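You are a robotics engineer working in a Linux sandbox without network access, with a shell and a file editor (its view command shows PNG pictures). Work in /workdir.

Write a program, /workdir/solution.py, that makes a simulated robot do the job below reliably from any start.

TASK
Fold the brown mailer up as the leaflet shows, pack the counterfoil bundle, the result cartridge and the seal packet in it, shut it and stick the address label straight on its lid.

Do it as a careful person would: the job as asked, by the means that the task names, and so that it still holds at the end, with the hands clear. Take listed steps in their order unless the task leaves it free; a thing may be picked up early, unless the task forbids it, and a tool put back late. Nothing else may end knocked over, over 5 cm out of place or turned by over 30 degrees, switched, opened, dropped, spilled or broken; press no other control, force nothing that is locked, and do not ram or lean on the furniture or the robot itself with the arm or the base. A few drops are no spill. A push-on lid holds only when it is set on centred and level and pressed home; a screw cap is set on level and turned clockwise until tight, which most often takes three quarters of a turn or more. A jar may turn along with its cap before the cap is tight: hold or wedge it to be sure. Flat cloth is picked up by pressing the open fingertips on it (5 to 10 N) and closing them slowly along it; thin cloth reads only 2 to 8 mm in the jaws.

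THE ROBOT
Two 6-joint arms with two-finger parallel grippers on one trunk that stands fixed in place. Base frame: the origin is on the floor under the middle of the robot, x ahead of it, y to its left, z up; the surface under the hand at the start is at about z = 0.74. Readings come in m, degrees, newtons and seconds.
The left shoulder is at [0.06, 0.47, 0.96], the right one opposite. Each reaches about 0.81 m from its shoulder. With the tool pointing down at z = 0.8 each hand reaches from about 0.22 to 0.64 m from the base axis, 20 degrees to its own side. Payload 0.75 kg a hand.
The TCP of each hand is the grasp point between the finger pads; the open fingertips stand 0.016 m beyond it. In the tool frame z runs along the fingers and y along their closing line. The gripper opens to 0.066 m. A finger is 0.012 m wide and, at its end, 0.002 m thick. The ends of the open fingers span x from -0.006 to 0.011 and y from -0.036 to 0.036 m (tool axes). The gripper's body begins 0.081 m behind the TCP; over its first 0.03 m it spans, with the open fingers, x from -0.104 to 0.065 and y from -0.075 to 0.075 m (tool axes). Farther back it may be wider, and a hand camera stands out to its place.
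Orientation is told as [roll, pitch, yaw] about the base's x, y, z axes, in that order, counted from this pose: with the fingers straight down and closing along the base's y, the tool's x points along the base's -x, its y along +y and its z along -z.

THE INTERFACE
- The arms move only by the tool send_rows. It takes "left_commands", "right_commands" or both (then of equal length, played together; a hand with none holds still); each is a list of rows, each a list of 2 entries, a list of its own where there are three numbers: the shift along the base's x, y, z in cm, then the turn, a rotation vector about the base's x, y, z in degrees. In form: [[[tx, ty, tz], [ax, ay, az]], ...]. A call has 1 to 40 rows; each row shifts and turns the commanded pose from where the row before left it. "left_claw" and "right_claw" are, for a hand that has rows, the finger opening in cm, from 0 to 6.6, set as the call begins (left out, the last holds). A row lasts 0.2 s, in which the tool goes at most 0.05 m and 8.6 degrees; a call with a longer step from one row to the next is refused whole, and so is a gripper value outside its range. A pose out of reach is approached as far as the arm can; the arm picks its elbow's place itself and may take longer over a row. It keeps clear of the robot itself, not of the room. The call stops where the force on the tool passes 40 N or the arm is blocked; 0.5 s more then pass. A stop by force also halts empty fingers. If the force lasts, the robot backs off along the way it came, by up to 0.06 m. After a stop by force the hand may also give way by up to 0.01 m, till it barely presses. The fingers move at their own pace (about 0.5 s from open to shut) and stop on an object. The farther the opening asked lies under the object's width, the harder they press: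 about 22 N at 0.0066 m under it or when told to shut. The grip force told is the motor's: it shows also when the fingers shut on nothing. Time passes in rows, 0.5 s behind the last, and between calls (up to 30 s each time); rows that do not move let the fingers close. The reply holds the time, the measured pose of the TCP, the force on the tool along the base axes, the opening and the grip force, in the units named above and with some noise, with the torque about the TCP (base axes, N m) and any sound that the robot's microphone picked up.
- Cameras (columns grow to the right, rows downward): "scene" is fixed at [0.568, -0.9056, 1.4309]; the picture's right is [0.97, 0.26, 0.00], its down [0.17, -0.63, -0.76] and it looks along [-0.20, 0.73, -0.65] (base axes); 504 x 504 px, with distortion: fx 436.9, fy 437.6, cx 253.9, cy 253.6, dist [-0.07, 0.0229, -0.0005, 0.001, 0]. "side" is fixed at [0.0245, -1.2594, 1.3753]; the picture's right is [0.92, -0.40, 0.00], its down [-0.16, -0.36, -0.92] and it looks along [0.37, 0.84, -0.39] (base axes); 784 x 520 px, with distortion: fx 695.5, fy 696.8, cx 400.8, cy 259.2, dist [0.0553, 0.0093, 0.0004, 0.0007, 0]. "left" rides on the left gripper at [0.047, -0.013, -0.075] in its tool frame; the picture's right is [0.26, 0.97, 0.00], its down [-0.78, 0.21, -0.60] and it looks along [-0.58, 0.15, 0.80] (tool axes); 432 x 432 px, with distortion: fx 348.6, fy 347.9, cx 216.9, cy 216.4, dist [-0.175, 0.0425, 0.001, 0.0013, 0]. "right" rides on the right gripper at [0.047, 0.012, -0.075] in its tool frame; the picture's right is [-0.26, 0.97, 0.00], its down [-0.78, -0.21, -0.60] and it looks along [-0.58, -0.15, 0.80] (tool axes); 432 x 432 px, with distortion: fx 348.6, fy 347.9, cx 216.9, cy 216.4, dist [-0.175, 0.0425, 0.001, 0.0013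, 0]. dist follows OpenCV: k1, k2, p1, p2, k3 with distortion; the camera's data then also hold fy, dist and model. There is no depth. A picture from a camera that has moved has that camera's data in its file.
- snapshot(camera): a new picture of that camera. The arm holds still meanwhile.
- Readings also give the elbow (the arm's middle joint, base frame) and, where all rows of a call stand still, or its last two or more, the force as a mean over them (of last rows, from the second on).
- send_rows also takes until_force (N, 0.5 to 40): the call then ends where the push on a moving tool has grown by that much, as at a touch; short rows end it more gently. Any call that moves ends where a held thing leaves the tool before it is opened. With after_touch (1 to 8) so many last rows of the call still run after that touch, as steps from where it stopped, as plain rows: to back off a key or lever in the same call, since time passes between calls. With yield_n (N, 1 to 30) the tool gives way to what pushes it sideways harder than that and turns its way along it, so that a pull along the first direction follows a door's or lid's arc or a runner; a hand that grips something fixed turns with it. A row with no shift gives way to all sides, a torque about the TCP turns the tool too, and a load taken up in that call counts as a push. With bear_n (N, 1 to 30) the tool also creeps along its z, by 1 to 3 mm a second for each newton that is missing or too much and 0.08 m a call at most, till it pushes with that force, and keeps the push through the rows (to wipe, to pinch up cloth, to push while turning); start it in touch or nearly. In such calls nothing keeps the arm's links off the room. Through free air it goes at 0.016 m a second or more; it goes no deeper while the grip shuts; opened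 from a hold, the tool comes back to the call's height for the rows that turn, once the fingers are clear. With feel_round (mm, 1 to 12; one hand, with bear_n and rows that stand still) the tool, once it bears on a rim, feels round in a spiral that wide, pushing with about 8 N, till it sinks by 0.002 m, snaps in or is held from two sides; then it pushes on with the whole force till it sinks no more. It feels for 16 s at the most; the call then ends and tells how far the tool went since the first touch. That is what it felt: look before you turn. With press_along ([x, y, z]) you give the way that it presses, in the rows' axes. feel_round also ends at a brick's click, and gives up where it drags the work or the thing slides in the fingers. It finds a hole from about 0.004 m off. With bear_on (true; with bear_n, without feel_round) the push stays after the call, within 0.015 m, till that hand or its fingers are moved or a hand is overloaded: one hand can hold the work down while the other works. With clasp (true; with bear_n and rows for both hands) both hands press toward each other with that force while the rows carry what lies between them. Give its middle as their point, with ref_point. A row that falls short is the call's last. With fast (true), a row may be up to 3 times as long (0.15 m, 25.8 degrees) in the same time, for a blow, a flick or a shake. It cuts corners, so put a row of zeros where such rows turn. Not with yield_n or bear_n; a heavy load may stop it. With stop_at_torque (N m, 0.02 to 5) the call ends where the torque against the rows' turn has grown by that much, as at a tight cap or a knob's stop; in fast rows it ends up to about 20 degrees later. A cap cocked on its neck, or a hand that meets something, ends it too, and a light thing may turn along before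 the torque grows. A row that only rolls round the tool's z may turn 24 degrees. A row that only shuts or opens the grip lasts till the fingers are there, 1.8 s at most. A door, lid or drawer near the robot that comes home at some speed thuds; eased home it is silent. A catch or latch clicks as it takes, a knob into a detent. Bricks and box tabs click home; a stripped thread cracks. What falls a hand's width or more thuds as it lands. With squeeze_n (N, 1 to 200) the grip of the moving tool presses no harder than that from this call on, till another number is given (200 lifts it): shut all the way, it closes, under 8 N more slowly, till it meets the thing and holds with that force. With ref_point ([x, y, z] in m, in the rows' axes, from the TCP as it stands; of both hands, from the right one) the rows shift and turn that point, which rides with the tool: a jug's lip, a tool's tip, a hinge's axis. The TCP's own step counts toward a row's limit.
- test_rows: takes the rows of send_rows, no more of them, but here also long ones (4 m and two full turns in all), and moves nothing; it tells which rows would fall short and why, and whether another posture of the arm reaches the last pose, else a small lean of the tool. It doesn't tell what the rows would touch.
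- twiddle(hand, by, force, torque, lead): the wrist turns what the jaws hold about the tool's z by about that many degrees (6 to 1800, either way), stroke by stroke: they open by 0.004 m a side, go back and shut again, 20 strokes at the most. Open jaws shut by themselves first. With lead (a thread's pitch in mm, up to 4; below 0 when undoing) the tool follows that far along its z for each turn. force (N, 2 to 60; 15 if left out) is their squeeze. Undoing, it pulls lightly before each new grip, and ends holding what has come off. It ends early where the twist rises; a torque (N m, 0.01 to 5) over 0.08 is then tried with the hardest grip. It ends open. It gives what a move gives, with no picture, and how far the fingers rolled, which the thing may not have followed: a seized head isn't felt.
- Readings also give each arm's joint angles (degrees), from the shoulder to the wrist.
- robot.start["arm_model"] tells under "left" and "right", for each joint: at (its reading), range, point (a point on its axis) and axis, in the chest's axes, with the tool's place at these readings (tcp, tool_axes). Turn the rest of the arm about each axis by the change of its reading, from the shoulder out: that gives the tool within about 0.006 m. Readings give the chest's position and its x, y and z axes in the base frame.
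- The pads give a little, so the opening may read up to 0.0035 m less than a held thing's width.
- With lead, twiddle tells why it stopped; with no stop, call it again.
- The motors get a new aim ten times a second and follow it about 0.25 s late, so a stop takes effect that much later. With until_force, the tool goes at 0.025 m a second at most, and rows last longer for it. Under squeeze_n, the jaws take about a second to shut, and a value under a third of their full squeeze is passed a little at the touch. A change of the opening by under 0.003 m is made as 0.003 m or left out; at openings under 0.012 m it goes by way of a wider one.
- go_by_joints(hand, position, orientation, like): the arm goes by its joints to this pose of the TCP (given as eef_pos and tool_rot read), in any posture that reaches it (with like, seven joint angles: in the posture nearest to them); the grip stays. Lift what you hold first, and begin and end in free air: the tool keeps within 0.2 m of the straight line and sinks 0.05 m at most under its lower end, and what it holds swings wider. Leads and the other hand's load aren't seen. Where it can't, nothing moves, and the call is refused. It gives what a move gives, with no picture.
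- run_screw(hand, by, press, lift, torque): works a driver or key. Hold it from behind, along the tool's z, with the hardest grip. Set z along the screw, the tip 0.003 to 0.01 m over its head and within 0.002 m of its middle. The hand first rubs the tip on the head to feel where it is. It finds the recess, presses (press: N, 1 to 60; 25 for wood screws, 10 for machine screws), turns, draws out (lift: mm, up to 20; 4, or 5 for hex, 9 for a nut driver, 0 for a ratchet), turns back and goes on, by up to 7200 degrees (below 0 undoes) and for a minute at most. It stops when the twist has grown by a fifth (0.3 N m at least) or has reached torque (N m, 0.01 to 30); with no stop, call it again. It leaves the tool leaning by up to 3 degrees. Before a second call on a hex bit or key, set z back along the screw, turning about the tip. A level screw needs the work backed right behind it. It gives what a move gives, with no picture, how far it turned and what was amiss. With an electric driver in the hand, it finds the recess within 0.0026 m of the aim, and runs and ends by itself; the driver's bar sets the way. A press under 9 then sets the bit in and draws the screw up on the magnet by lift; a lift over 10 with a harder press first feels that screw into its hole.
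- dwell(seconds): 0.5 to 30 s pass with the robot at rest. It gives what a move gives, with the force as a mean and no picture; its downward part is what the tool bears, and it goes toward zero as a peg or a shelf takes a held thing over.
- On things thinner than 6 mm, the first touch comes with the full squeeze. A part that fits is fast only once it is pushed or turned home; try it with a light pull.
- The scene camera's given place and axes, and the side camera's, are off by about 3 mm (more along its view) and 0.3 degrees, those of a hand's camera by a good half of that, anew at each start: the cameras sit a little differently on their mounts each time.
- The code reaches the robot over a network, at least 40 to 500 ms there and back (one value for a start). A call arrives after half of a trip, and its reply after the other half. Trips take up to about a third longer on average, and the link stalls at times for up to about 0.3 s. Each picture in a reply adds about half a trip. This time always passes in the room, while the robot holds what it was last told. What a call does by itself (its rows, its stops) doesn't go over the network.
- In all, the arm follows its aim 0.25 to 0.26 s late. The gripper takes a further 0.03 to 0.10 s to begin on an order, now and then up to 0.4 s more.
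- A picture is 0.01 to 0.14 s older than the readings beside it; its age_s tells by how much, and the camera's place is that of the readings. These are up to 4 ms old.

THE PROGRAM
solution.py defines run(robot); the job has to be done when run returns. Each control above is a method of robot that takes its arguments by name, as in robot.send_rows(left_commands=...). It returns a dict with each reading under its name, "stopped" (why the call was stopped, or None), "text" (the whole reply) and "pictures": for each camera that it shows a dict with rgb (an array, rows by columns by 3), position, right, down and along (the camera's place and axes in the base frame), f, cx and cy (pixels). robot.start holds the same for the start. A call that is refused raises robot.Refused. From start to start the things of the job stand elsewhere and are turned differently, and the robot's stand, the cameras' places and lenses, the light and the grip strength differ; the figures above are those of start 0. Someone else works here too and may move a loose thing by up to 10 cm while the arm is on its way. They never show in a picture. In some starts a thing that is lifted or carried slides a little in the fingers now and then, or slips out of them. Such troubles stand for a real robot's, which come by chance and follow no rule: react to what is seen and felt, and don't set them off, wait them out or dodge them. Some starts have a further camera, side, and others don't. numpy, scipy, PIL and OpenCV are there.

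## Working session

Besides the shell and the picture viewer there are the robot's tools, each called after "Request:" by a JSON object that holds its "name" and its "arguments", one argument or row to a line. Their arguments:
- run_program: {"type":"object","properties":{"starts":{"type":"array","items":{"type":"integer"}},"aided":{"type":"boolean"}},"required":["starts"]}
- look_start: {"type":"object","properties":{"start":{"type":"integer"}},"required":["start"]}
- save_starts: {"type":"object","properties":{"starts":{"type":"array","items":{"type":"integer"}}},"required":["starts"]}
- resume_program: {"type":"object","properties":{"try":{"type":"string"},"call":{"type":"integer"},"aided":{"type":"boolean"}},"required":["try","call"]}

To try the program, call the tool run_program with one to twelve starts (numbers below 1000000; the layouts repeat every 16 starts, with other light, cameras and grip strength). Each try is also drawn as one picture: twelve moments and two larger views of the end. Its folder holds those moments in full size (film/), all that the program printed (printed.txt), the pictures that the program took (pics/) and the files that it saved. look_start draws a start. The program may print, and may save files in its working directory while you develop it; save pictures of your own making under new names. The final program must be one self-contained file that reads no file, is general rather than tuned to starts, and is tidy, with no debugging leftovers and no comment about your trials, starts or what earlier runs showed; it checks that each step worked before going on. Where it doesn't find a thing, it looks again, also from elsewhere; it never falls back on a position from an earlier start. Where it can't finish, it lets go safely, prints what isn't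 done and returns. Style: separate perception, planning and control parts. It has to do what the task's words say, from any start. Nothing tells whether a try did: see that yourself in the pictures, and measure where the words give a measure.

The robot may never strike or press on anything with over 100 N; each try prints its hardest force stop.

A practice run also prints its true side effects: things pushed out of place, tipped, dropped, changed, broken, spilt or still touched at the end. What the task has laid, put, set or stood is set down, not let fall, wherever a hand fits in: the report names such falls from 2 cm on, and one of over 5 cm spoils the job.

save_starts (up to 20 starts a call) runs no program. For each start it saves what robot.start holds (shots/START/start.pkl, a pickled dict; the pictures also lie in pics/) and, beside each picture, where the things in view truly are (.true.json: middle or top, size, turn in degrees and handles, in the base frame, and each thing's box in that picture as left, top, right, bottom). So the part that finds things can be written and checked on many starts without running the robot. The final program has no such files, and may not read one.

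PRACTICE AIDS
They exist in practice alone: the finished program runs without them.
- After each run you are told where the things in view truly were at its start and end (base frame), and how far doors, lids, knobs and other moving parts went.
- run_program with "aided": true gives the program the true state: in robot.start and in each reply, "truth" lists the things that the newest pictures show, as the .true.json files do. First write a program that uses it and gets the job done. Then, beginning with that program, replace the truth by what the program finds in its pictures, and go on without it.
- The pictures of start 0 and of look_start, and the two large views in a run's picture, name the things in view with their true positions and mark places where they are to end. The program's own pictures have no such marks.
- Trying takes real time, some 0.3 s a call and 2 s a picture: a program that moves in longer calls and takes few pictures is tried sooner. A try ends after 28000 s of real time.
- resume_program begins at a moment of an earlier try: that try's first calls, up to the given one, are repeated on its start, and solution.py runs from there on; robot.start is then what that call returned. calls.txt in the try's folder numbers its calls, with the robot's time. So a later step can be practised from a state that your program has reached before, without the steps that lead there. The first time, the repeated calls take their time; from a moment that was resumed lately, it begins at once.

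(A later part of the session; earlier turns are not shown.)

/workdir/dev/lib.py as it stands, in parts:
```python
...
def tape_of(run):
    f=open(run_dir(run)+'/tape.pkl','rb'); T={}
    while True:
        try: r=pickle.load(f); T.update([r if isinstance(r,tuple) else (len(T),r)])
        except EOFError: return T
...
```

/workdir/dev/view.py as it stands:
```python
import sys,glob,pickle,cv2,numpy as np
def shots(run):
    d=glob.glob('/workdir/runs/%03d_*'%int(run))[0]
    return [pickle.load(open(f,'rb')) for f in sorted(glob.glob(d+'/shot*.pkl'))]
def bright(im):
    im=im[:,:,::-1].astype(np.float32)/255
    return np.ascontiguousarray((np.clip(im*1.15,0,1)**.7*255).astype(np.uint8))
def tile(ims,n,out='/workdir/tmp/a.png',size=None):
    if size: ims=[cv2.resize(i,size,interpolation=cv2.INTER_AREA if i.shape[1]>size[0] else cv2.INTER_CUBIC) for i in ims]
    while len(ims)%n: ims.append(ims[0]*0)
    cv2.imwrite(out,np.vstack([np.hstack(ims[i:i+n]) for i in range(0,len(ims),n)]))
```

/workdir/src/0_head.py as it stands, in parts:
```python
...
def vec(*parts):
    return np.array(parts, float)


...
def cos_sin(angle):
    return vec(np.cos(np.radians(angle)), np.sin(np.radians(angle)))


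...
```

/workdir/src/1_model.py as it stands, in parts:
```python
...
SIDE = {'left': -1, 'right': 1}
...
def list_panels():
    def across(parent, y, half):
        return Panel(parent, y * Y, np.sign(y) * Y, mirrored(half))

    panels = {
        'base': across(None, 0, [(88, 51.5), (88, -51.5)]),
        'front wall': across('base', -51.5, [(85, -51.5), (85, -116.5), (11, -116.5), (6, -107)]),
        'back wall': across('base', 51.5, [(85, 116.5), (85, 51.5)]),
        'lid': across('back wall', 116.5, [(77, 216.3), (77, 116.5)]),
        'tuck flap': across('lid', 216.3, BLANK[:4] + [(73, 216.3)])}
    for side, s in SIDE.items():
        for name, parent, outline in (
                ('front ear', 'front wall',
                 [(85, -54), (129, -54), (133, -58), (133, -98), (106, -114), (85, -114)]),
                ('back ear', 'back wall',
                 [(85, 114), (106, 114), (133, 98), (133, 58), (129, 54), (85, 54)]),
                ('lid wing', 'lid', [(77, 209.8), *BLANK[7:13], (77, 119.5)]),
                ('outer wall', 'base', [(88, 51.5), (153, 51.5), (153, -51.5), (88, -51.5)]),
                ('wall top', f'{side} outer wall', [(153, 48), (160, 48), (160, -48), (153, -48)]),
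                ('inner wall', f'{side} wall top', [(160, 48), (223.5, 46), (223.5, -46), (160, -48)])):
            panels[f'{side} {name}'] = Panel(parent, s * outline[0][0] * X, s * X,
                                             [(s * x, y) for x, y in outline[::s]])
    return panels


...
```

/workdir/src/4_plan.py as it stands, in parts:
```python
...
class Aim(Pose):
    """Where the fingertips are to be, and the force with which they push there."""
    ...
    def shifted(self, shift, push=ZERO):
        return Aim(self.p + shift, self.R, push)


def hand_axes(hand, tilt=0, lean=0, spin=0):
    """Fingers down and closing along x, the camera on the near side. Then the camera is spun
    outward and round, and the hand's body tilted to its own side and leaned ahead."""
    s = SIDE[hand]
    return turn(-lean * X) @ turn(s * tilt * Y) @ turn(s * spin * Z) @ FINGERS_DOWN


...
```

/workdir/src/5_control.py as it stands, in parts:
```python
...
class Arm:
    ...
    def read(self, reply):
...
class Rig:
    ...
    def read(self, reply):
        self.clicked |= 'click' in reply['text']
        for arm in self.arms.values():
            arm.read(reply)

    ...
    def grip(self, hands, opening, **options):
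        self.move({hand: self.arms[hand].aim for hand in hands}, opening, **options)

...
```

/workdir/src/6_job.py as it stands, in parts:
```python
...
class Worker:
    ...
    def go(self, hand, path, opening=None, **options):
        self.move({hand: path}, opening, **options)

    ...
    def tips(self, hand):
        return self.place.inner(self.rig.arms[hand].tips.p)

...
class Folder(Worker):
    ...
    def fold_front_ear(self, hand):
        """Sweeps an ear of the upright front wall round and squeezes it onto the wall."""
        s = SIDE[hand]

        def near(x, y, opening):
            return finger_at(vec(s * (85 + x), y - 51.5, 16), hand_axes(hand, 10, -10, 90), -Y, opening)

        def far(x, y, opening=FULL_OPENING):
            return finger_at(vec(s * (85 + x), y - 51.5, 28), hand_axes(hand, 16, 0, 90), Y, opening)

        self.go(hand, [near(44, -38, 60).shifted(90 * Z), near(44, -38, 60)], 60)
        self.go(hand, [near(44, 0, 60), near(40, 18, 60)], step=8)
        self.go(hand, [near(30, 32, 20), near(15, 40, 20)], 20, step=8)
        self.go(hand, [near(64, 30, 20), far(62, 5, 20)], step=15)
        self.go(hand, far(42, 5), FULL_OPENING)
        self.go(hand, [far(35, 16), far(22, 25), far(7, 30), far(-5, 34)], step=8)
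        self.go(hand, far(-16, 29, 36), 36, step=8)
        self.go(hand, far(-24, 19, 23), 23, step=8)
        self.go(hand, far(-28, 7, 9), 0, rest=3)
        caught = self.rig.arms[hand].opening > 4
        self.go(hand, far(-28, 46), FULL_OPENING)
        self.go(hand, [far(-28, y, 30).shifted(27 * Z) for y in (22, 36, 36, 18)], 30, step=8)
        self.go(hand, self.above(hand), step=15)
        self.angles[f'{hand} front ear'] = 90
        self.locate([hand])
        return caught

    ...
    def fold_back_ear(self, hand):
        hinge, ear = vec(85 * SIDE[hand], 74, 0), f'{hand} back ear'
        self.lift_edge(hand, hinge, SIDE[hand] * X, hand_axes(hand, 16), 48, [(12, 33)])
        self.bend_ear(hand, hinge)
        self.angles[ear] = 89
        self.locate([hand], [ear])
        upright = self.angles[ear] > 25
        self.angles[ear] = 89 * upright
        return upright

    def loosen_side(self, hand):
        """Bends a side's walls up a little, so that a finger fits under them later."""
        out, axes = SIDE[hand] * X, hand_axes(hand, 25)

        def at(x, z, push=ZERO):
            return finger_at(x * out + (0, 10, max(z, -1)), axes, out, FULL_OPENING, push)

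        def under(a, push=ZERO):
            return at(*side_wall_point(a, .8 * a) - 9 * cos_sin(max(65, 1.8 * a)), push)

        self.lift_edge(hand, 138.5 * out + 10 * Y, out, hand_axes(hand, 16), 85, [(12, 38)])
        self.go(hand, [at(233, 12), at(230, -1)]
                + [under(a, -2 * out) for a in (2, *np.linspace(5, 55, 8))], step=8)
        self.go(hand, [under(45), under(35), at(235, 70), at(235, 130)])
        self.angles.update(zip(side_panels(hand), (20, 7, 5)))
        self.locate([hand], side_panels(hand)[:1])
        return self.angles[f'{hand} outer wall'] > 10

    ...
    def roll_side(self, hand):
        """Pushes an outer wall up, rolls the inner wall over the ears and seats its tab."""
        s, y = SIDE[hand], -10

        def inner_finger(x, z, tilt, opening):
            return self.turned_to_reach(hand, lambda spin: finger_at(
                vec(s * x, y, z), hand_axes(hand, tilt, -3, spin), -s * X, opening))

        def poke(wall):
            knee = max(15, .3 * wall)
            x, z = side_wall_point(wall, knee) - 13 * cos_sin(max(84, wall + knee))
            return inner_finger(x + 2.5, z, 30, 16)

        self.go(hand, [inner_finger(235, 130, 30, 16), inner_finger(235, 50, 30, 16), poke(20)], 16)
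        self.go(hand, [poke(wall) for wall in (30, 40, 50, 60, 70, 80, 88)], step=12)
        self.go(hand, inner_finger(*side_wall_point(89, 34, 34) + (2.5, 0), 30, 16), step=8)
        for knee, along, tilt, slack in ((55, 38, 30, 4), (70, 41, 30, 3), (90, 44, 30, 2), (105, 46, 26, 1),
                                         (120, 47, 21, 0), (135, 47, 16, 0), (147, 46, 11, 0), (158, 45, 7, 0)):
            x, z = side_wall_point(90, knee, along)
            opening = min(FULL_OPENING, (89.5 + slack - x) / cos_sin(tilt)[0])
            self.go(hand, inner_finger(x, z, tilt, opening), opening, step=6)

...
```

```bash
cd /workdir && cat src/2_see.py src/3_track.py; cat dev/lib.py dev/cl.py dev/mock.py
```

```text
# --------------------------------------------------------------------------------------------
# Perception: pictures and edges
# --------------------------------------------------------------------------------------------

CARD_WARMTH = .305      # by how much the card's log(red / blue) exceeds the bench top's


class View:
    """One picture, with its lens and the place from which it was taken."""

    def __init__(self, camera, picture, q=None):
        self.camera, self.q = camera, q
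        self.rgb = cv2.GaussianBlur(np.asarray(picture['rgb'], np.float32) + 1, (0, 0), .8)
        self.focal = vec(picture['f'], picture.get('fy', picture['f']))
        self.centre = vec(picture['cx'], picture['cy'])
        self.distortion = np.array(picture.get('dist', [0] * 5), float)
        axes = np.column_stack([picture[name] for name in ('right', 'down', 'along')])
        self.told = ROBOT * Pose(1000 * np.array(picture['position']),
                                 Rotation.from_matrix(axes).as_matrix())
        self.pose = self.told
        self.light = self.rgb.mean(2)
        self.lit = self.light > .4 * np.percentile(self.light, 80)
        self.warmth = np.log(self.rgb[..., 0] / self.rgb[..., 2])
        self.bench_warmth = 0

    @property
    def brownness(self):
        """Nothing on the bench top and on black, and growing with the light on card."""
        return self.rgb[..., 0] - np.exp(self.bench_warmth) * self.rgb[..., 2]

    @property
    def card_evidence(self):
        """Positive on card, lit or shaded, negative on other lit things, and nothing in the dark."""
        excess = (self.warmth - self.bench_warmth) / CARD_WARMTH
        strong = self.brownness > .1 * np.percentile(self.light, 80)
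        return np.interp(excess, (.4, .8, 2.2, 3), (-1, 1, 1, 0)) * (self.lit | strong)

    def pixels(self, points, pose=None):
        ray = (pose or self.pose).inner(points)
        x, y = np.clip(ray[..., :2] / np.maximum(ray[..., 2:], 1), -1.5, 1.5).T
        k1, k2, p1, p2, k3 = self.distortion
        r = x * x + y * y
        gain = 1 + r * (k1 + r * (k2 + r * k3))
        bent = np.array([x * gain + 2 * p1 * x * y + p2 * (r + 2 * x * x),
                         y * gain + 2 * p2 * x * y + p1 * (r + 2 * y * y)]).T
        return bent * self.focal + self.centre

    def shows(self, pixels, margin=3):
        return ((pixels > margin) & (pixels < vec(*self.light.shape[::-1]) - 1 - margin)).all(-1)

    def normals(self, points, ways, pose=None):
        """The picture's direction to the left of edges, as one walks along them on the picture."""
        step = unit(self.pixels(points + .1 * ways, pose) - self.pixels(points, pose))
        return np.c_[step[:, 1], -step[:, 0]]

    def from_above(self, image, grid):
        """An image of this view, resampled at a grid of points; zero where they are unseen."""
        return cv2.remap(np.float32(image), np.float32(self.pixels(grid)), None, cv2.INTER_LINEAR)


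def sample(image, pixels):
    return map_coordinates(image, [pixels[..., 1], pixels[..., 0]], order=1, mode='nearest')


def steepest_fall(image, pixels, normals, reach, weigh=None):
    """Where along each normal the image falls most steeply, and how steeply."""
    steps = np.arange(-reach - 4, reach + 4.01, .5)
    line = pixels[:, None] + normals[:, None] * steps[:, None]
    fall = -gaussian_filter1d(sample(image, line), 1.5, order=1, axis=1)
    if weigh:
        fall *= weigh(line)
    rows, best = np.arange(len(fall)), 8 + fall[:, 8:-8].argmax(1)
    before, peak, after = (fall[rows, best + k] for k in (-1, 0, 1))
    shift = np.clip(.25 * (before - after) / np.minimum(before + after - 2 * peak, -1e-6), -.5, .5)
    return pixels + normals * (steps[best] + shift)[:, None], peak


def bench_warmth(views):
    """The bench top's log(red / blue) in one camera's pictures of bench and card."""
    values = np.concatenate([view.warmth[view.lit] for view in views])
    counts = np.sqrt(gaussian_filter1d(np.histogram(values, 200, (-.5, 1.5))[0] * 1., 2))
    apart = round(100 * CARD_WARMTH)
    return np.argmax(counts[:-apart] + counts[apart:]) / 100 - .495


# --------------------------------------------------------------------------------------------
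# Perception: the flat blank, and the arms' calibration on it
# --------------------------------------------------------------------------------------------

MAP_CELL = 5
MAP = np.stack(np.meshgrid(np.arange(-750, 750, MAP_CELL), np.arange(-100, 950, MAP_CELL)), -1)
FINGER_RIM = ((11, 7.1, 3), (8.4, 2.5, 15.2), (8.4, 0, 15.2), (-1, 0, 15.2), (-7.5, 0, -18))
Sighting = namedtuple('Sighting', 'view pose weight')   # a camera's pose in the blank's frame


def blank_scores(view, yaws):
    """How well the flat blank matches a picture, for each yaw and each cell of the map."""
    excess = (view.warmth - view.bench_warmth) / CARD_WARMTH
    evidence = np.clip(3 - 6 * abs(excess - 1), -1, 1) * view.lit
    seen = view.from_above(evidence, at_height(MAP, CARD))
    scores = []
    for yaw in yaws:
        shape = np.zeros((131, 131), np.float32)
        cv2.fillPoly(shape, [np.int32(BLANK @ turn(-yaw * Z)[:2, :2] / MAP_CELL + 65.5)], 1)
        scores.append(cv2.filter2D(seen, -1, 2 * shape - maximum_filter(shape, 9),
                                   borderType=cv2.BORDER_CONSTANT))
    return np.array(scores)


def find_blank(views):
    """The blank's rough pose as each picture has it, or None where no blank shows."""
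    yaws = np.arange(0, 360, 5)
    scores = [blank_scores(view, yaws) for view in views]
    total = sum(maximum_filter(score, (3, 9, 9), mode='wrap') + score for score in scores)
    k, row, column = np.unravel_index(total.argmax(), total.shape)
    if total.max() < 3000:
        return None
    near = (abs(wrapped(yaws - yaws[k])) <= 15)[:, None, None] & (norm(MAP - MAP[row, column]) < 90)
    peaks = [np.unravel_index((score * near).argmax(), total.shape) for score in scores]
    return [Pose.flat(*MAP[row, column], yaws[k]) for k, row, column in peaks]


def fit_camera(view, pose, points, ways, image, reaches, firmness, least_fall, weigh=None):
    """Moves a camera's pose till known edges lie on the picture's. Gives the pose, the edge
    points that agree, those that were looked for, and the Jacobian of the first."""
    for reach in reaches:
        pixels = view.pixels(points, pose)
        shown = np.flatnonzero(view.shows(pixels))
        normals = view.normals(points[shown], ways[shown], pose)
        found, fall = steepest_fall(image, pixels[shown], normals, reach, weigh)
        clear = fall > least_fall

        def misfit(change):
            off = view.pixels(points[shown[clear]], pose.nudged(change)) - found[clear]
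            return np.r_[(off * normals[clear]).sum(1), change * firmness]

        change, off, slopes = robust_fit(misfit, np.zeros(6), reach / 8)
        pose = pose.nudged(change)
    agree = abs(off[:-6]) < 1
    return pose, shown[clear][agree], shown, slopes[:-6][agree]


def sight_blank(view, blank, reach):
    """Measures where a picture was taken from, by the flat blank's outline; None if unsure."""
    points, ways = along_edges(at_height(BLANK, CARD), 4)

    def not_into_dark(line):
        light = sample(view.light, line)
        return np.roll(light, -8, 1) > .5 * np.roll(light, 8, 1)

    reaches = [r for r in (30, 20, 12, 6, 4) if r <= reach]
    pose, agree, shown, slopes = fit_camera(view, blank.inverse() * view.pose, points, ways,
                                            view.brownness, reaches, np.repeat((.1, .3), 3), 1.5,
                                            not_into_dark)
    lit = sample(np.float32(view.lit), view.pixels(points[shown], pose)).sum()
    if len(agree) < max(40, .55 * lit):
        return None
    spread = np.linalg.inv(slopes.T @ slopes / 2 + 1e-6 * np.eye(6)) + np.diag(np.repeat((.3, .004), 3))
    return Sighting(view, pose, np.linalg.cholesky(np.linalg.inv(spread)).T)


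def sight_fingers(view):
    """A hand camera's pose in its tool's frame, by the open fingertips; None if unsure."""
    rims = [(np.array(FINGER_RIM) + FULL_OPENING / 2 * Y) * (1, s, 1) for s in (1, -1)]
    edges = [along_edges(rims[0][::-1], 1.2, False), along_edges(rims[1], 1.2, False)]
    points, ways = (np.vstack(part) for part in zip(*edges))
    mount = tcp_pose(view.camera, view.q).inverse() * view.told
    pose, agree, shown, _ = fit_camera(view, mount, points, ways, -np.log(view.light + 30),
                                       (20, 12, 6, 4), np.repeat((.1, 100), 3), .03)
    return pose if len(agree) > .7 * len(shown) else None


class Calibration:
    """How far the arms' joints and feet and the cameras' mounts are off from what is told."""

    def __init__(self):
        self.joints = {hand: np.zeros(6) for hand in SIDE}
        self.feet = {hand: Pose(ZERO) for hand in SIDE}
        self.mounts = {camera: np.zeros(6) for camera in (*SIDE, 'scene')}
        self.values = np.zeros(40)
        self.mount_shifts = {hand: [] for hand in SIDE}
        self.bench_warmth, self.blanks, self.sightings = {}, [], []

    def tcp(self, hand, q):
        return self.feet[hand] * tcp_pose(hand, q + self.joints[hand])

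    def camera_pose(self, view):
        change = self.mounts[view.camera]
        if view.q is None:
            return view.told.nudged(change)
        mount = tcp_pose(view.camera, view.q).inverse() * view.told
        mount = Pose(mount.p + change[:3], mount.R @ turn(change[3:]))
        return self.tcp(view.camera, view.q) * mount

    def see_colours_and_fingers(self, views):
        for view in views:
            if view.camera not in self.bench_warmth:
                same = [other for other in views if other.camera == view.camera]
                self.bench_warmth[view.camera] = bench_warmth(same)
            view.bench_warmth = self.bench_warmth[view.camera]
            if view.q is not None and (mount := sight_fingers(view)):
                told = tcp_pose(view.camera, view.q).inner(view.told.p)
                self.mount_shifts[view.camera].append(mount.p - told)

    def see_blank(self, views):
        """Refines the calibration by pictures of the flat blank; gives its pose, or None."""
        self.see_colours_and_fingers(views)
        guesses = find_blank(views)
        if not guesses:
            return None
        found = [(sight_blank(view, guess, 20), guess) for view, guess in zip(views, guesses)]
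        found = [pair for pair in found if pair[0]]
        if len(found) < 2:
            return None
        self.blanks.append(found[0][1])
        self.sightings.append([sighting for sighting, _ in found])
        for reach in (12, 6):
            self.solve(views)
            self.sightings[-1] = [sighting for view in views
                                  if (sighting := sight_blank(view, self.blanks[-1], reach))]
        self.solve(views)
        return self.blanks[-1] if len(self.sightings[-1]) >= 2 else None

    def solve(self, views):
        def misfit(values):
            self.joints = dict(zip(self.joints, values[:12].reshape(2, 6)))
            self.mounts = dict(zip(self.mounts, values[12:30].reshape(3, 6)))
            self.blanks = [Pose.flat(*row) for row in values[40:].reshape(-1, 3)]
            self.values = values[:40]
            parts = [offsets / (1.2, 1.2, 1.2, 3, 3, 3) for offsets in self.joints.values()]
            for hand, change in zip(SIDE, values[30:40].reshape(2, 5)):
                foot = Pose(shoulder(hand))
                self.feet[hand] = foot.nudged(np.r_[change, 0]) * foot.inverse()
                parts.append(change / (2.5, 2.5, 2.5, .3, .3))
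            for camera, change in self.mounts.items():
                shifts = self.mount_shifts.get(camera)
                parts += [(change[:3] - np.median(shifts, 0)) / .3 if shifts else change[:3] / 3,
                          change[3:] / .25]
            parts += [seen.weight @ (blank * seen.pose).change_to(self.camera_pose(seen.view))
                      for blank, group in zip(self.blanks, self.sightings) for seen in group]
            return np.concatenate(parts)

        start = np.r_[self.values, np.ravel([(*blank.p[:2], blank.yaw) for blank in self.blanks])]
        misfit(robust_fit(misfit, start, 2)[0])
        for view in views:
            view.pose = self.camera_pose(view)


# --------------------------------------------------------------------------------------------
# Perception: the mailer at any stage of folding, by its outline
# --------------------------------------------------------------------------------------------

CORNERS = {name: np.vstack([at_height(panel.outline, z) for z in (-CARD / 2, CARD / 2)])
           for name, panel in PANELS.items()}
RIMS = {name: along_edges(at_height(panel.outline, 0), 3.4) for name, panel in PANELS.items()}
SHRINK = 3


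def filled(shape, outlines):
    image = np.zeros(shape, np.uint8)
    for pixels in outlines:
        cv2.fillConvexPoly(image, cv2.convexHull(np.int32(16 * pixels)), 1, shift=4)
    return image


class MailerFit:
    """Fits the mailer's place and folds to pictures. The doubts say how far each fold may be from
    what is expected; the values are changes, in units of these doubts."""

    def __init__(self, views, place, angles, doubts):
        self.views, self.names = views, list(doubts)
        self.expected = np.r_[place.p[:2], place.yaw, [angles[name] for name in doubts]]
        self.doubts = np.r_[12, 12, 5, list(doubts.values())]
        self.place, self.angles, self.agreement = place, dict(angles), 0
        self.evidence = [view.card_evidence[::SHRINK, ::SHRINK] for view in views]

    def poses(self, values):
        x, y, yaw, *angles = self.expected + self.doubts * values[:len(self.doubts)]
        self.place = Pose.flat(x, y, yaw)
        self.angles.update(zip(self.names, angles))
        return panel_poses(self.angles, self.place)

    def overlap(self, values):
        poses = self.poses(values)
        corners = [poses[name].outer(points) for name, points in CORNERS.items()]
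        ends = np.cumsum([len(points) for points in corners])[:-1]
        return sum((seen * filled(seen.shape, np.split(view.pixels(np.vstack(corners)) / SHRINK, ends))).sum()
                   for view, seen in zip(self.views, self.evidence)) - 6 * values[3:] @ values[3:]

    def climb(self, values):
        for step, count in ((1, 1), (.6, 2), (.7, 5), (.4, 2), (.2, 2), (.1, 2)):
            for way in np.eye(len(values)):
                values = max((values + k * step * way for k in sorted(range(-count, count + 1), key=abs)),
                             key=self.overlap)
        return values

    def outline(self, view, poses):
        """For each panel, the points of its rim that bound the mailer in a picture; and the
        picture's outward direction at these."""
        rims = {}
        for name, (points, ways) in RIMS.items():
            camera = poses[name].inverse() * view.pose
            normals = view.normals(points, ways, camera) * np.sign(camera.p[2])
            thick = view.pixels(points + Z, camera) - view.pixels(points, camera)
            points = points + np.outer(np.sign((thick * normals).sum(1)), CARD / 2 * Z)
            rims[name] = points, view.pixels(points, camera), normals
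        covered = filled(view.light.shape, [pixels for _, pixels, _ in rims.values()])
        free = {name: view.shows(pixels) & (sample(covered, pixels + 3 * normals) == 0)
                for name, (_, pixels, normals) in rims.items()}
        return ({name: rims[name][0][free[name]] for name in rims},
                np.vstack([rims[name][2][free[name]] for name in rims]))

    def refine(self, values):
        """Moves the outline onto the pictures' edges; each camera may shift a little."""
        values = np.r_[values, np.zeros(3 * len(self.views))]
        for reach in (9, 6, 4, 3):
            outlines = [self.outline(view, self.poses(values)) for view in self.views]

            def pixels(values):
                poses, shifts = self.poses(values), values[len(self.doubts):].reshape(-1, 3)
                return [view.pixels(np.vstack([poses[name].outer(rim[name]) for name in rim]) + shift)
                        for view, (rim, _), shift in zip(self.views, outlines, shifts)]

            edges = [(*steepest_fall(view.brownness, at, normals, reach), normals,
                      sample(np.float32(view.lit), at + 3 * normals) > .5)
                     for view, at, (_, normals) in zip(self.views, pixels(values), outlines)]
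            found, fall, normals, lit = (np.concatenate(part) for part in zip(*edges))

            def misfit(values):
                return ((np.vstack(pixels(values)) - found) * normals).sum(1) * (fall > 1.2) / 3

            values, off, _ = robust_fit(misfit, values, reach / 12, restraint=1)
        agree = (fall > 1.2) & (abs(off) < .5)
        self.agreement = agree.sum() / max((lit | agree).sum(), 100)
        return self

    def near(self):
        return self.refine(self.climb(np.zeros(len(self.doubts))))

    def far(self):
        """Searches the surroundings of the expected place first."""
        grid = np.mgrid[-12:12.1:2, -12:12.1:2, -9:9.1:3].reshape(3, -1).T
        starts = sorted(np.c_[grid, np.zeros((len(grid), len(self.names)))], key=self.overlap)[-4:]
        return self.refine(max(map(self.climb, starts), key=self.overlap))


import glob,pickle,sys,json,time
exec(''.join(open(f).read() for f in sorted(glob.glob('/workdir/src/*.py'))))
exec(open('/workdir/dev/view.py').read())
np.set_printoptions(precision=2,suppress=True,linewidth=200)
def q_of(r,h): return joint_angles(h,ROBOT*Pose(1000*np.array(r[h+'_eef_pos']),Rotation.from_euler('xyz',r[h+'_tool_rot'],degrees=True).as_matrix()@np.diag([-1.,1,-1])))
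def old_views(d):
    S=[pickle.load(open(f,'rb')) for f in sorted(glob.glob(d+'/shot*.pkl'))]; V=[]
    for s in S:
        v=View(s['cam'],s,q_of(s['r'],s['cam']) if s['cam'] in SIDE else None); v.tag=s['tag']; v.truth=s['truth']; v.raw=s['rgb']; v.r=s['r']; V.append(v)
    return V
def true_pose(t): return Pose.flat(-1000*t['centre'][1],1000*t['centre'][0],t['yaw']+90)
def run_dir(run): return glob.glob('/workdir/runs/%s*'%run)[0]
def tape_of(run):
    f=open(run_dir(run)+'/tape.pkl','rb'); T={}
    while True:
        try: r=pickle.load(f); T.update([r if isinstance(r,tuple) else (len(T),r)])
        except EOFError: return T
def views_of(run,only=None):
    T=tape_of(run); V=[]
    for f in sorted(glob.glob(run_dir(run)+'/view*.pkl')):
        d=pickle.load(open(f,'rb'))
        if only and d['n'] not in only: continue
        p=T[d['n']]['pictures'][d['camera']]; v=View(d['camera'],p,d['q']); v.raw=np.asarray(p['rgb']); v.d=d; v.n=d['n']; v.pose=Pose(*d['pose']); v.bench_warmth=d['warmth']; V.append(v)
    return V
def true_state(v):
    T=v.d['truth']; P=true_pose(T['brown mailer']); ang={n:t['now'] for n,t in T.items() if 'now' in t}
    for n in sorted(T,key=lambda n:n in v.d['fresh']):
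        t=T[n]
        if n.endswith(' ear'):
            k=n.split()[1]+' wall'
            if k in v.d['fresh']: continue
            u=(ROBOT.R@t['axis'])@P.R; u*=np.sign(u[2]+1e-9); a=angle_of(u[1]*(1 if k[0]=='b' else -1),u[2])%180; ang[k]=a if a<175 else a-180
    return Pose(v.d['shift'])*P,ang
def draw_model(im,v,place,ang,col=(0,255,0)):
    F=panel_poses(ang)
    for n,p in PANELS.items():
        o=np.array(p.outline,float); pts=np.vstack([np.linspace(a,b,8) for a,b in zip(o,np.roll(o,-1,0))])
        cv2.polylines(im,[np.int32(16*v.pixels((place*F[n]).outer(at_height(pts,0))))],True,col,1,cv2.LINE_AA,4)
    return im
exec(open('/workdir/dev/lib.py').read())
_s=open('/workdir/dev/coll.py').read(); exec(_s[_s.index('def frustum'):_s.index('def clear')]); exec(_s[_s.index('from scipy.spatial import cKD'):])
def clear(a,w,ang,skip=0,lim=8,ignore=()):
    out=[]; Fr=panel_poses(ang)
    for k,P in cloud(a.p,a.R,w,skip).items():
        if P[:,2].min()<lim: out.append((P[:,2].min(),k,'table'))
        for n,pn in PANELS.items():
            if n in ignore and k[0]=='f': continue
            Q=Fr[n].inner(P); Q=Q[abs(Q[:,2])<lim+1.5]
            if len(Q):
                d=polydist(Q,pn.outline).min()
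                if d<lim: out.append((d,k,''.join(w[0] for w in n.split())))
    return sorted(out)
def show(c): return ' '.join('%s/%s:%.0f'%(k,n,d) for d,k,n in c)
def qs(h,a,place=Pose.flat(0,403,0)):
    q=joint_angles(h,place*a*TIPS.inverse()); return None if q is None else q.round().astype(int)
def A(**k):
    names={''.join(w[0] for w in n.split()):n for n in PANELS}; return {names[a]:v for a,v in k.items()}
import sys,os,pickle,json,glob,runpy,copy
exec(open('/workdir/dev/coll.py').read())
os.makedirs('/workdir/tmp/mock',exist_ok=True); os.chdir('/workdir/tmp/mock'); os.system('rm -f *')
DQ={'left':vec(0.19,-0.84,0.7,0.63,-1.2,1.48),'right':vec(1.16,0.68,-0.63,-3.88,0.93,-0.57)}
class Robot:
    class Refused(Exception): pass
    def __init__(s,n=3):
        s.start=pickle.load(open('/workdir/shots/%d/start.pkl'%n,'rb')); s.T=[t for f in glob.glob('/workdir/shots/%d/pics/*.true.json'%n) for t in json.load(open(f))['things']]
        for t in s.T:
            if t['name']=='brown mailer': pass
            if 'now' in t: t['now']=10
        s.start['truth']=s.T; s.t=0; s.n=0
        s.p={h:np.array(s.start[h+'_eef_pos']) for h in SIDE}; s.R={h:rpy(s.start[h+'_tool_rot']) for h in SIDE}; s.w={h:.066 for h in SIDE}
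    def reply(s):
        r={k:v for k,v in s.start.items() if k!='pictures'}; s.t+=.8; s.n+=1; r.update(text='',stopped=None,time=s.t); r['text']='time'
        for h in SIDE: r.update({h+'_eef_pos':s.p[h],h+'_tool_rot':Rot.from_matrix(s.R[h]@R0).as_euler('xyz',degrees=True),h+'_grip_width':s.w[h]})
        return r
    def send_rows(s,**k):
        for h in SIDE: s.w[h]=k.get(h+'_claw',s.w[h]*100)/100
        d=99
        for i in range(max(len(k.get(h+'_commands',[])) for h in SIDE)):
            for h in SIDE:
                if h+'_commands' not in k: continue
                a,b=k[h+'_commands'][i]
                assert np.linalg.norm(a)<=5 and np.linalg.norm(b)<=8.6,(a,b)
                q0=ik(h,s.p[h],s.R[h]); s.p[h]=s.p[h]+np.array(a)/100; s.R[h]=from_rv(b)@s.R[h]; q=ik(h,s.p[h],s.R[h])
                if abs(q-q0).max()>22: print('fast joint',s.n,h,q0.round(),q.round())
            if i%2==0 and np.linalg.norm(s.p['left']-s.p['right'])<.25:
                T={h:fk(h,ik(h,s.p[h],s.R[h])+DQ[h]) for h in SIDE}; G2=[((p+R@vec(.004,0,.016))*1000,R,s.w[h]*1000) for h,(p,R) in T.items()]; e=apart(*G2)
                if e<d: d=e; worst=G2
        for h in SIDE:
            if h+'_commands' in k:
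                p,R=fk(h,ik(h,s.p[h],s.R[h])+DQ[h]); P=np.vstack(list(cloud((p+R@vec(.004,0,.016))*1000,R,s.w[h]*1000).values())); c=np.hypot(np.maximum(P[:,0]-172,0),np.maximum(P[:,2]-815,0)).min()
                if c<30: print('near platform',s.n,h,round(c))
        if d<10: print('hands near',s.n,round(d),*nearest(*worst))
        s.t+=.2*max(len(k.get(h+'_commands',[])) for h in SIDE)
        return s.reply()
    def go_by_joints(s,hand,position,orientation,**k): s.p[hand]=np.array(position); s.R[hand]=rpy(orientation); return s.reply()
    def dwell(s,seconds): s.t+=seconds; return s.reply()
    def snapshot(s,camera): s.n+=1; return {'pictures':{camera:s.start['pictures'][camera]},'truth':s.T}
r=Robot(int((sys.argv+[3])[1])); G={}; exec(open('/workdir/solution.py').read(),G); G['JOINT_STIFFNESS'][:]=1e12; G['sag_and_friction']=lambda q:(0*q,0*q)
def see(s,v): s.joints=DQ; s.sightings=[[]]; return G['true_pose']([t for t in r.T if t['name']=='brown mailer'][0])
_slide=G['Folder'].slide_to
def slide(s,goal,*a):
    rise=s.rise; n=[0]
    def count():
        rise(); n[0]+=1
        if n[0]==2: s.place=goal
    s.rise=count; _slide(s,goal,*a); del s.rise
G['Folder'].slide_to=slide
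def near(s):
    s.agreement=1
    for n in s.angles:
        if n.endswith('ear') and s.angles[n]: s.angles[n]=89
    return s
G['MailerFit'].near=near; G['ok']=lambda b:0
G['Calibration'].see_blank=see; G['run'](r); print('mock ok',r.n,'calls',round(r.t),'s'); os.system('grep -e EXC -e == log.txt | tr "\\n" " "')
```

```bash
cd /workdir && cat > tmp/t.py <<'E'
exec(open('/workdir/dev/lib.py').read())
def dump(run,lo,hi,side):
    T=tape_of(run)
    for n in range(lo,hi):
        if n not in T: continue
        t={x['name'].replace('brown mailer ',''):x for x in T[n].get('truth',[])}
        g=lambda k:t.get(side+' '+k,{}).get('now',np.nan)
        o,a,b=g('outer wall'),g('wall top'),g('inner wall')
        p=vec(88,1.5)+65*cos_sin(o)+7*cos_sin(o+a)+66*cos_sin(o+a+b)
        print(n,T[n].get('time'),'o',o,'top',a,'in',b,'tab x %.2f z %.2f'%tuple(p),'w',T[n].get(side+'_grip_width'),'g',T[n].get(side+'_grasp_force'),'fe',g('front ear'),'be',g('back ear'))
dump('056',204,223,'right'); dump('056',243,262,'left'); dump('057',204,221,'right')
E
python3 tmp/t.py
```

```text
204 385.2 o 90.4 top 99.1 in 46.0 tab x 43.26 z 10.95 w 0.0338 g 1.4 fe 90.4 be 90.0
205 386.5 o 90.3 top 98.7 in 58.7 tab x 55.70 z 4.34 w 0.0274 g 0.5 fe 90.3 be 89.9
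206 387.3 o 90.3 top 99.0 in 60.3 tab x 57.75 z 3.51 w 0.0274 g 0.3 fe 90.2 be 89.8
207 388.5 o 90.0 top 98.5 in 59.3 tab x 56.14 z 4.36 w 0.0354 g 0.0 fe 90.1 be 89.5
208 389.9 o 90.0 top 69.3 in 110.8 tab x 81.57 z 2.97 w 0.0083 g 23.7 fe 89.5 be 89.5
209 391.3 o 90.0 top 68.8 in 111.2 tab x 81.47 z 3.03 w 0.0083 g 22.6 fe 89.5 be 89.5
210 392.7 o 90.0 top 69.0 in 111.1 tab x 81.58 z 3.01 w 0.0083 g 23.0 fe 89.5 be 89.5
211 394.1 o 90.0 top 69.0 in 111.1 tab x 81.58 z 3.01 w 0.0083 g 23.1 fe 89.5 be 89.5
212 395.6 o 90.0 top 69.1 in 111.0 tab x 81.58 z 3.00 w 0.0083 g 22.7 fe 89.5 be 89.5
213 396.9 o 90.0 top 69.1 in 110.9 tab x 81.46 z 3.00 w 0.0085 g 22.7 fe 89.5 be 89.5
214 398.3 o 90.0 top 69.1 in 110.9 tab x 81.46 z 3.00 w 0.0129 g 3.6 fe 89.5 be 89.5
215 400.5 o 90.0 top 68.9 in 110.4 tab x 80.66 z 3.02 w 0.0115 g 0.1 fe 89.5 be 89.5
216 401.5 o 89.7 top 69.8 in 105.9 tab x 76.49 z 3.16 w 0.0198 g 0.4 fe 89.5 be 89.5
217 402.7 o 89.7 top 70.1 in 105.6 tab x 76.48 z 3.13 w 0.0398 g 0.0 fe 89.5 be nan
218 404.1 o nan top nan in nan tab x nan z nan w 0.0398 g 0.0 fe nan be nan
219 407.3 o nan top nan in 105.1 tab x nan z nan w 0.0658 g 0.1 fe nan be nan
220 None o nan top nan in 105.1 tab x nan z nan w None g None fe nan be nan
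221 411.8 o 51.6 top 53.4 in 62.7 tab x 62.08 z 73.26 w 0.0 g 17.8 fe 89.5 be 88.5
222 413.3 o 50.8 top 55.1 in 64.1 tab x 62.17 z 70.06 w 0.0 g 17.8 fe 89.6 be 88.5
243 447.6 o 90.2 top 98.7 in 56.0 tab x 52.86 z 5.65 w 0.0278 g 0.2 fe 89.8 be 89.7
244 448.4 o 90.1 top 98.9 in 57.3 tab x 54.44 z 4.97 w 0.0281 g 0.5 fe 89.6 be 89.6
245 449.6 o 89.7 top 98.4 in 57.1 tab x 53.73 z 5.60 w 0.0352 g 0.2 fe 89.5 be 89.5
246 451.0 o 90.1 top 69.6 in 110.5 tab x 81.55 z 2.93 w 0.0083 g 22.7 fe 89.6 be 89.6
247 452.4 o 90.0 top 69.3 in 110.8 tab x 81.57 z 2.97 w 0.0083 g 23.8 fe 89.5 be 89.5
248 453.8 o 90.0 top 69.4 in 110.7 tab x 81.56 z 2.96 w 0.0083 g 22.6 fe 89.5 be 89.5
249 455.2 o 90.0 top 69.4 in 110.6 tab x 81.45 z 2.96 w 0.0083 g 23.0 fe 89.5 be 89.5
250 456.6 o 90.0 top 69.7 in 110.4 tab x 81.55 z 2.93 w 0.0083 g 23.0 fe 89.5 be 89.5
251 458.0 o 90.0 top 70.6 in 109.5 tab x 81.51 z 2.83 w 0.0083 g 23.0 fe 89.5 be 89.5
252 459.3 o 89.8 top 76.2 in 104.0 tab x 81.43 z 2.19 w 0.0133 g 4.8 fe 89.5 be 89.5
253 461.5 o 89.8 top 77.2 in 103.0 tab x 81.41 z 2.07 w 0.0115 g 0.9 fe 89.5 be 89.5
254 462.9 o 89.7 top 77.5 in 101.7 tab x 80.25 z 2.06 w 0.0196 g 0.1 fe 89.5 be 89.5
255 464.1 o 89.7 top 77.6 in 101.7 tab x 80.36 z 2.05 w 0.0396 g 0.1 fe nan be nan
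256 465.5 o nan top nan in nan tab x nan z nan w 0.0396 g 0.0 fe nan be nan
257 468.9 o nan top nan in nan tab x nan z nan w 0.0655 g 0.0 fe nan be nan
258 None o nan top nan in nan tab x nan z nan w None g None fe nan be nan
259 473.3 o 89.7 top 77.7 in 101.5 tab x 80.24 z 2.04 w 0.0 g 17.8 fe 89.5 be nan
260 474.9 o 90.4 top 80.9 in 98.4 tab x 80.28 z 1.56 w 0.0 g 17.7 fe 90.0 be nan
261 476.3 o 90.4 top 89.0 in 90.4 tab x 80.32 z 0.57 w 0.0 g 17.6 fe 90.0 be nan
204 385.1 o 90.4 top 99.1 in 46.4 tab x 43.64 z 10.69 w 0.0336 g 0.8 fe 90.3 be 90.0
205 386.0 o 90.4 top 99.0 in 56.8 tab x 54.01 z 4.97 w 0.0269 g 0.7 fe 90.2 be 90.0
206 387.3 o 90.3 top 98.9 in 58.3 tab x 55.49 z 4.40 w 0.0301 g 0.4 fe 90.1 be 89.8
207 388.9 o 89.1 top 97.7 in 63.8 tab x 60.15 z 3.41 w 0.0235 g 5.7 fe 89.4 be 89.4
208 390.3 o 89.1 top 97.1 in 64.5 tab x 60.25 z 3.45 w 0.0232 g 8.6 fe 89.4 be 89.4
209 391.7 o 89.1 top 96.5 in 65.4 tab x 60.57 z 3.40 w 0.023 g 11.2 fe 89.4 be 89.4
210 393.1 o 89.1 top 95.7 in 66.5 tab x 60.89 z 3.39 w 0.0225 g 13.3 fe 89.4 be 89.4
211 394.6 o 89.1 top 95.2 in 67.2 tab x 61.10 z 3.38 w 0.0223 g 12.6 fe 89.4 be 89.4
212 395.9 o 89.2 top 94.4 in 68.2 tab x 61.31 z 3.36 w 0.0221 g 17.4 fe 89.4 be 89.4
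213 397.8 o 89.2 top 93.6 in 69.3 tab x 61.63 z 3.35 w 0.0225 g 9.9 fe 89.4 be 89.4
214 399.1 o 89.2 top 93.2 in 69.8 tab x 61.74 z 3.36 w 0.023 g 6.7 fe 89.4 be 89.4
215 400.6 o 89.1 top 92.8 in 70.3 tab x 61.85 z 3.42 w 0.0239 g 4.7 fe 89.4 be 89.4
216 402.0 o 89.1 top 92.5 in 70.8 tab x 62.07 z 3.39 w 0.0246 g 4.2 fe 89.4 be 89.4
217 403.4 o 89.1 top 92.3 in 71.0 tab x 62.07 z 3.41 w 0.0248 g 3.0 fe 89.4 be 89.4
218 404.8 o 89.1 top 92.1 in 71.3 tab x 62.18 z 3.40 w 0.0248 g 2.9 fe 89.4 be 89.4
219 406.1 o 89.1 top 88.3 in 76.7 tab x 63.95 z 3.33 w 0.0228 g 11.4 fe 89.4 be 89.4
220 407.6 o 88.9 top 80.4 in 84.2 tab x 63.62 z 4.51 w 0.0207 g 1.0 fe 89.4 be 89.4
```

```bash
cd /workdir
./ed 6 <<'E'
        """Squeezes a rolled side slowly till its tab is over the slot, and presses that home."""
.....
        self.rig.clicked = False
=====
        """Squeezes a rolled side, strokes its tab down across the slot, and presses that home."""
        def astride(x, z, force=0):
            return Aim((SIDE[hand] * (x + off), -10, z), hand_axes(hand, 0, -3, 180), -force * Z)

        off = 0
        self.go(hand, astride(76, 22), 29, step=5)
        self.go(hand, astride(73, 9), 35, step=5)
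        self.go(hand, astride(80, 9), 0, rest=3)
        self.go(hand, astride(84.5, 10))
        off = SIDE[hand] * self.tips(hand)[0] - 85
        self.go(hand, [astride(85, 11), astride(85, 33)], 22, step=8)
        self.go(hand, astride(95, 17), step=3)
        self.go(hand, astride(87, 5), step=3)
        self.go(hand, [astride(85, 6), astride(85, 60), astride(85, 84).shifted(-8 * Y)], 28)
        self.rig.clicked = False
E
./res 056 rollr && python3 dev/mock.py | tail -3
```

```text
== rollr at call 194
hands near 219 8 rail rail
hands near 256 7 rail rail
mock ok 334 calls 607 s
```

Request:
{"name": "resume_program", "arguments": {
  "try": "056_start3",
  "call": 194,
  "aided": true
}}

```text
start 3: the program ran to its end; ended at 406 s after 26 calls; force stops 0; side effects: returns box left back ear is still touched; picture: runs/058_start3/film.png
truly, at the start (base frame, m): brown mailer middle [0.337, -0.001, 0.741], turned -89.0 degrees; counterfoil bundle middle [0.413, 0.277, 0.748], turned 15.0 degrees; brown mailer inside top [0.341, -0.001, 0.743], turned -89.0 degrees; result cartridge middle [0.472, 0.382, 0.748], turned -10.0 degrees; seal packet middle [0.528, 0.241, 0.748], turned 38.0 degrees; address label middle [0.43, -0.353, 0.815], turned -99.0 degrees; brown mailer left inner wall middle [0.334, 0.191, 0.741], turned to -0.0 degrees (shut 90.0, open 0.0); brown mailer right front ear middle [0.255, -0.11, 0.741], turned to -0.0 degrees (shut 90.0, open 0.0); brown mailer front wall middle [0.253, -0.002, 0.741], turned to -0.0 degrees (shut 90.0, open 0.0); brown mailer right outer wall middle [0.338, -0.122, 0.741], turned to -0.0 degrees (shut 90.0, open 0.0); brown mailer left wall top middle [0.335, 0.156, 0.741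], turned to -0.0 degrees (shut 90.0, open 0.0); brown mailer right wall top middle [0.338, -0.158, 0.741], turned to -0.0 degrees (shut 90.0, open 0.0); brown mailer right inner wall middle [0.339, -0.193, 0.741], turned to -0.0 degrees (shut 90.0, open 0.0); brown mailer right back ear middle [0.42, -0.108, 0.741], turned to 0.0 degrees (shut 90.0, open 0.0); brown mailer left outer wall middle [0.335, 0.12, 0.741], turned to -0.0 degrees (shut 90.0, open 0.0); brown mailer left back ear middle [0.418, 0.107, 0.741], turned to 0.0 degrees (shut 90.0, open 0.0)
truly, at the end (base frame, m): brown mailer middle [0.377, 0.008, 0.741], turned -90.0 degrees; counterfoil bundle middle [0.412, 0.278, 0.748], turned 15.0 degrees; brown mailer inside top [0.381, 0.008, 0.743], turned -90.0 degrees; result cartridge middle [0.472, 0.382, 0.748], turned -10.0 degrees; seal packet middle [0.528, 0.241, 0.748], turned 38.0 degrees; address label middle [0.43, -0.353, 0.815], turned -99.0 degrees; brown mailer left back ear middle [0.406, 0.092, 0.772], turned to 90.2 degrees (shut 90.0, open 0.0); brown mailer left front ear middle [0.349, 0.093, 0.773], turned to 90.4 degrees (shut 90.0, open 0.0); brown mailer left outer wall middle [0.378, 0.126, 0.755], turned to 24.9 degrees (shut 90.0, open 0.0); brown mailer right inner wall middle [0.377, -0.089, 0.805], turned to 59.5 degrees (shut 90.0, open 0.0); brown mailer left wall top middle [0.378, 0.158, 0.77], turned to 3.0 degrees (shut 90.0, open 0.0); brown mailer left lid wing middle [0.427, 0.108, 0.856], turned to 0.1 degrees (shut 90.0, open 0.0); brown mailer right lid wing middle [0.426, -0.094, 0.856], turned to -1.4 degrees (shut 90.0, open 0.0); brown mailer right wall top middle [0.377, -0.121, 0.795], turned to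 57.3 degrees (shut 90.0, open 0.0); brown mailer right front ear middle [0.348, -0.077, 0.773], turned to 89.7 degrees (shut 90.0, open 0.0); brown mailer left inner wall middle [0.379, 0.185, 0.792], turned to 12.0 degrees (shut 90.0, open 0.0)
truly, parts that move: brown mailer left inner wall turns from 90 (shut) to 0 (open) degrees: -0 at the start, -0 to 12 on the way, 12 at the end; brown mailer right front ear turns from 90 (shut) to 0 (open) degrees: -0 at the start, -0 to 90.7 on the way, 89.7 at the end; brown mailer front wall turns from 90 (shut) to 0 (open) degrees: -0 at the start, -0 to 90 on the way, 90 at the end; brown mailer right outer wall turns from 90 (shut) to 0 (open) degrees: -0 at the start, -0 to 90.4 on the way, 50.8 at the end; brown mailer left wall top turns from 90 (shut) to 0 (open) degrees: -0 at the start, -0 to 3 on the way, 3 at the end; brown mailer right wall top turns from 90 (shut) to 0 (open) degrees: -0 at the start, -0 to 99.2 on the way, 57.3 at the end; brown mailer right inner wall turns from 90 (shut) to 0 (open) degrees: -0 at the start, -0 to 111.1 on the way, 59.5 at the end; brown mailer right back ear turns from 90 (shut) to 0 (open) degrees: 0 at the start, 0 to 90 on the way, 88.4 at the end
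```

```bash
cd /workdir && ./lg 058 205 | grep -v -e ' locate' -e ' rise' | cut -c1-200
```

```text
205 roll_side |R 77,-8,27 e-2,1,2 F3,-3,3 w25 | riw=59
== seatr at call 205
206 seat_tab |R 77,-10,24 e-1,-1,2 F4,-3,3 w29 | top=99.0 d=31.6 w=29.4
207 seat_tab |R 74,-9,9 e-1,-1,0 F3,-3,3 w36 | top=98.7 d=31.8 w=35.7
208 seat_tab |R 85,-10,11 e1,1,2 F-6,5,-3 w8 | riw=111 rwt=69 box=-4,379,0 top=69.2 d=6.4 w=8.3
209 seat_tab |R 85,-10,11 e-3,0,1 F-11,7,-6 w8 | top=68.9 d=6.5 w=8.3
210 seat_tab |R 83,-12,33 e-2,-2,0 F-3,1,-4 w22 | riw=95 rwt=71 top=70.9 d=22.8 w=22.5
211 seat_tab |R 86,-12,22 e-9,-2,5 F-5,2,6 w23 | rfe=89 riw=100 rwt=73 top=72.9 d=14.8 w=23.2
212 seat_tab |R 83,-10,7 e-4,-1,2 F0,0,3 w22 | top=72.5 d=15.2 w=22.3
213 seat_tab |R 85,-20,86 e0,-2,2 F-4,3,-2 w28 | riw=59 row=52 rwt=56 bw=92 top=56.5 d=65.4 w=28.5
214 seat_tab |R 83,-19,84 e0,-1,0 F4,-4,0 w0 | top=56.5 d=65.4 w=0.0
215 seat_tab |R 84,-20,74 e0,-2,0 F-1,1,2 w0 | rbe=88 top=56.5 d=65.4 w=0.0
216 seat_tab |R 84,-20,68 e1,-2,-1 F1,1,8 w0 | riw=61 rwt=58 top=58.3 d=63.7 w=0.0
217 seat_tab |R 84,-20,68 e1,-2,0 F2,0,16 w0 | top=58.3 d=63.7 w=0.0
218 seat_tab |R 84,-20,67 e1,-2,-1 F-1,2,22 w0 | top=58.3 d=63.7 w=0.0
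219 seat_tab |R 83,-29,109 e0,-1,1 F-5,4,-2 w0 | top=57.3 d=64.8 w=0.0
EXC Failure('check') [('seatr', 1367), ('ok', 1359)]
```

```bash
cd /workdir && ./ed 6 <<'E'
        def astride(x, z, force=0):
            return Aim((SIDE[hand] * (x + off), -10, z), hand_axes(hand, 0, -3, 180), -force * Z)
.....
        self.rig.clicked = False
=====
        def astride(x, z, outward=0, down=0):
            return Aim((SIDE[hand] * x, -10, z), hand_axes(hand, 0, -3, 180), (SIDE[hand] * outward, 0, -down))

        self.go(hand, astride(76, 22), 29, step=5)
        self.go(hand, astride(73, 9), 35, step=5)
        for force in (11, 13, 15):
            self.go(hand, astride(80, 9), 0, rest=2)
            self.go(hand, [astride(85, 11), astride(85, 30)], 14, step=8)
            self.go(hand, [astride(86, 26, 3, 3), astride(87, 6, force, force / 2)], step=3)
            self.go(hand, astride(85, 7), 20)
            self.go(hand, astride(85, 42), step=10)
            self.rig.grip([hand], 0, squeeze_n=1)
            caught = self.rig.arms[hand].opening < 11.5
            self.rig.grip([hand], 20, squeeze_n=200)
            if caught:
                break
            self.go(hand, astride(80, 9), 30, step=8)
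        self.go(hand, [astride(85, 60), astride(85, 84).shifted(-8 * Y)])
        self.rig.clicked = False
E
./res 058 seatr && python3 dev/mock.py | tail -1
```

```text
== seatr at call 205
mock ok 338 calls 611 s
```

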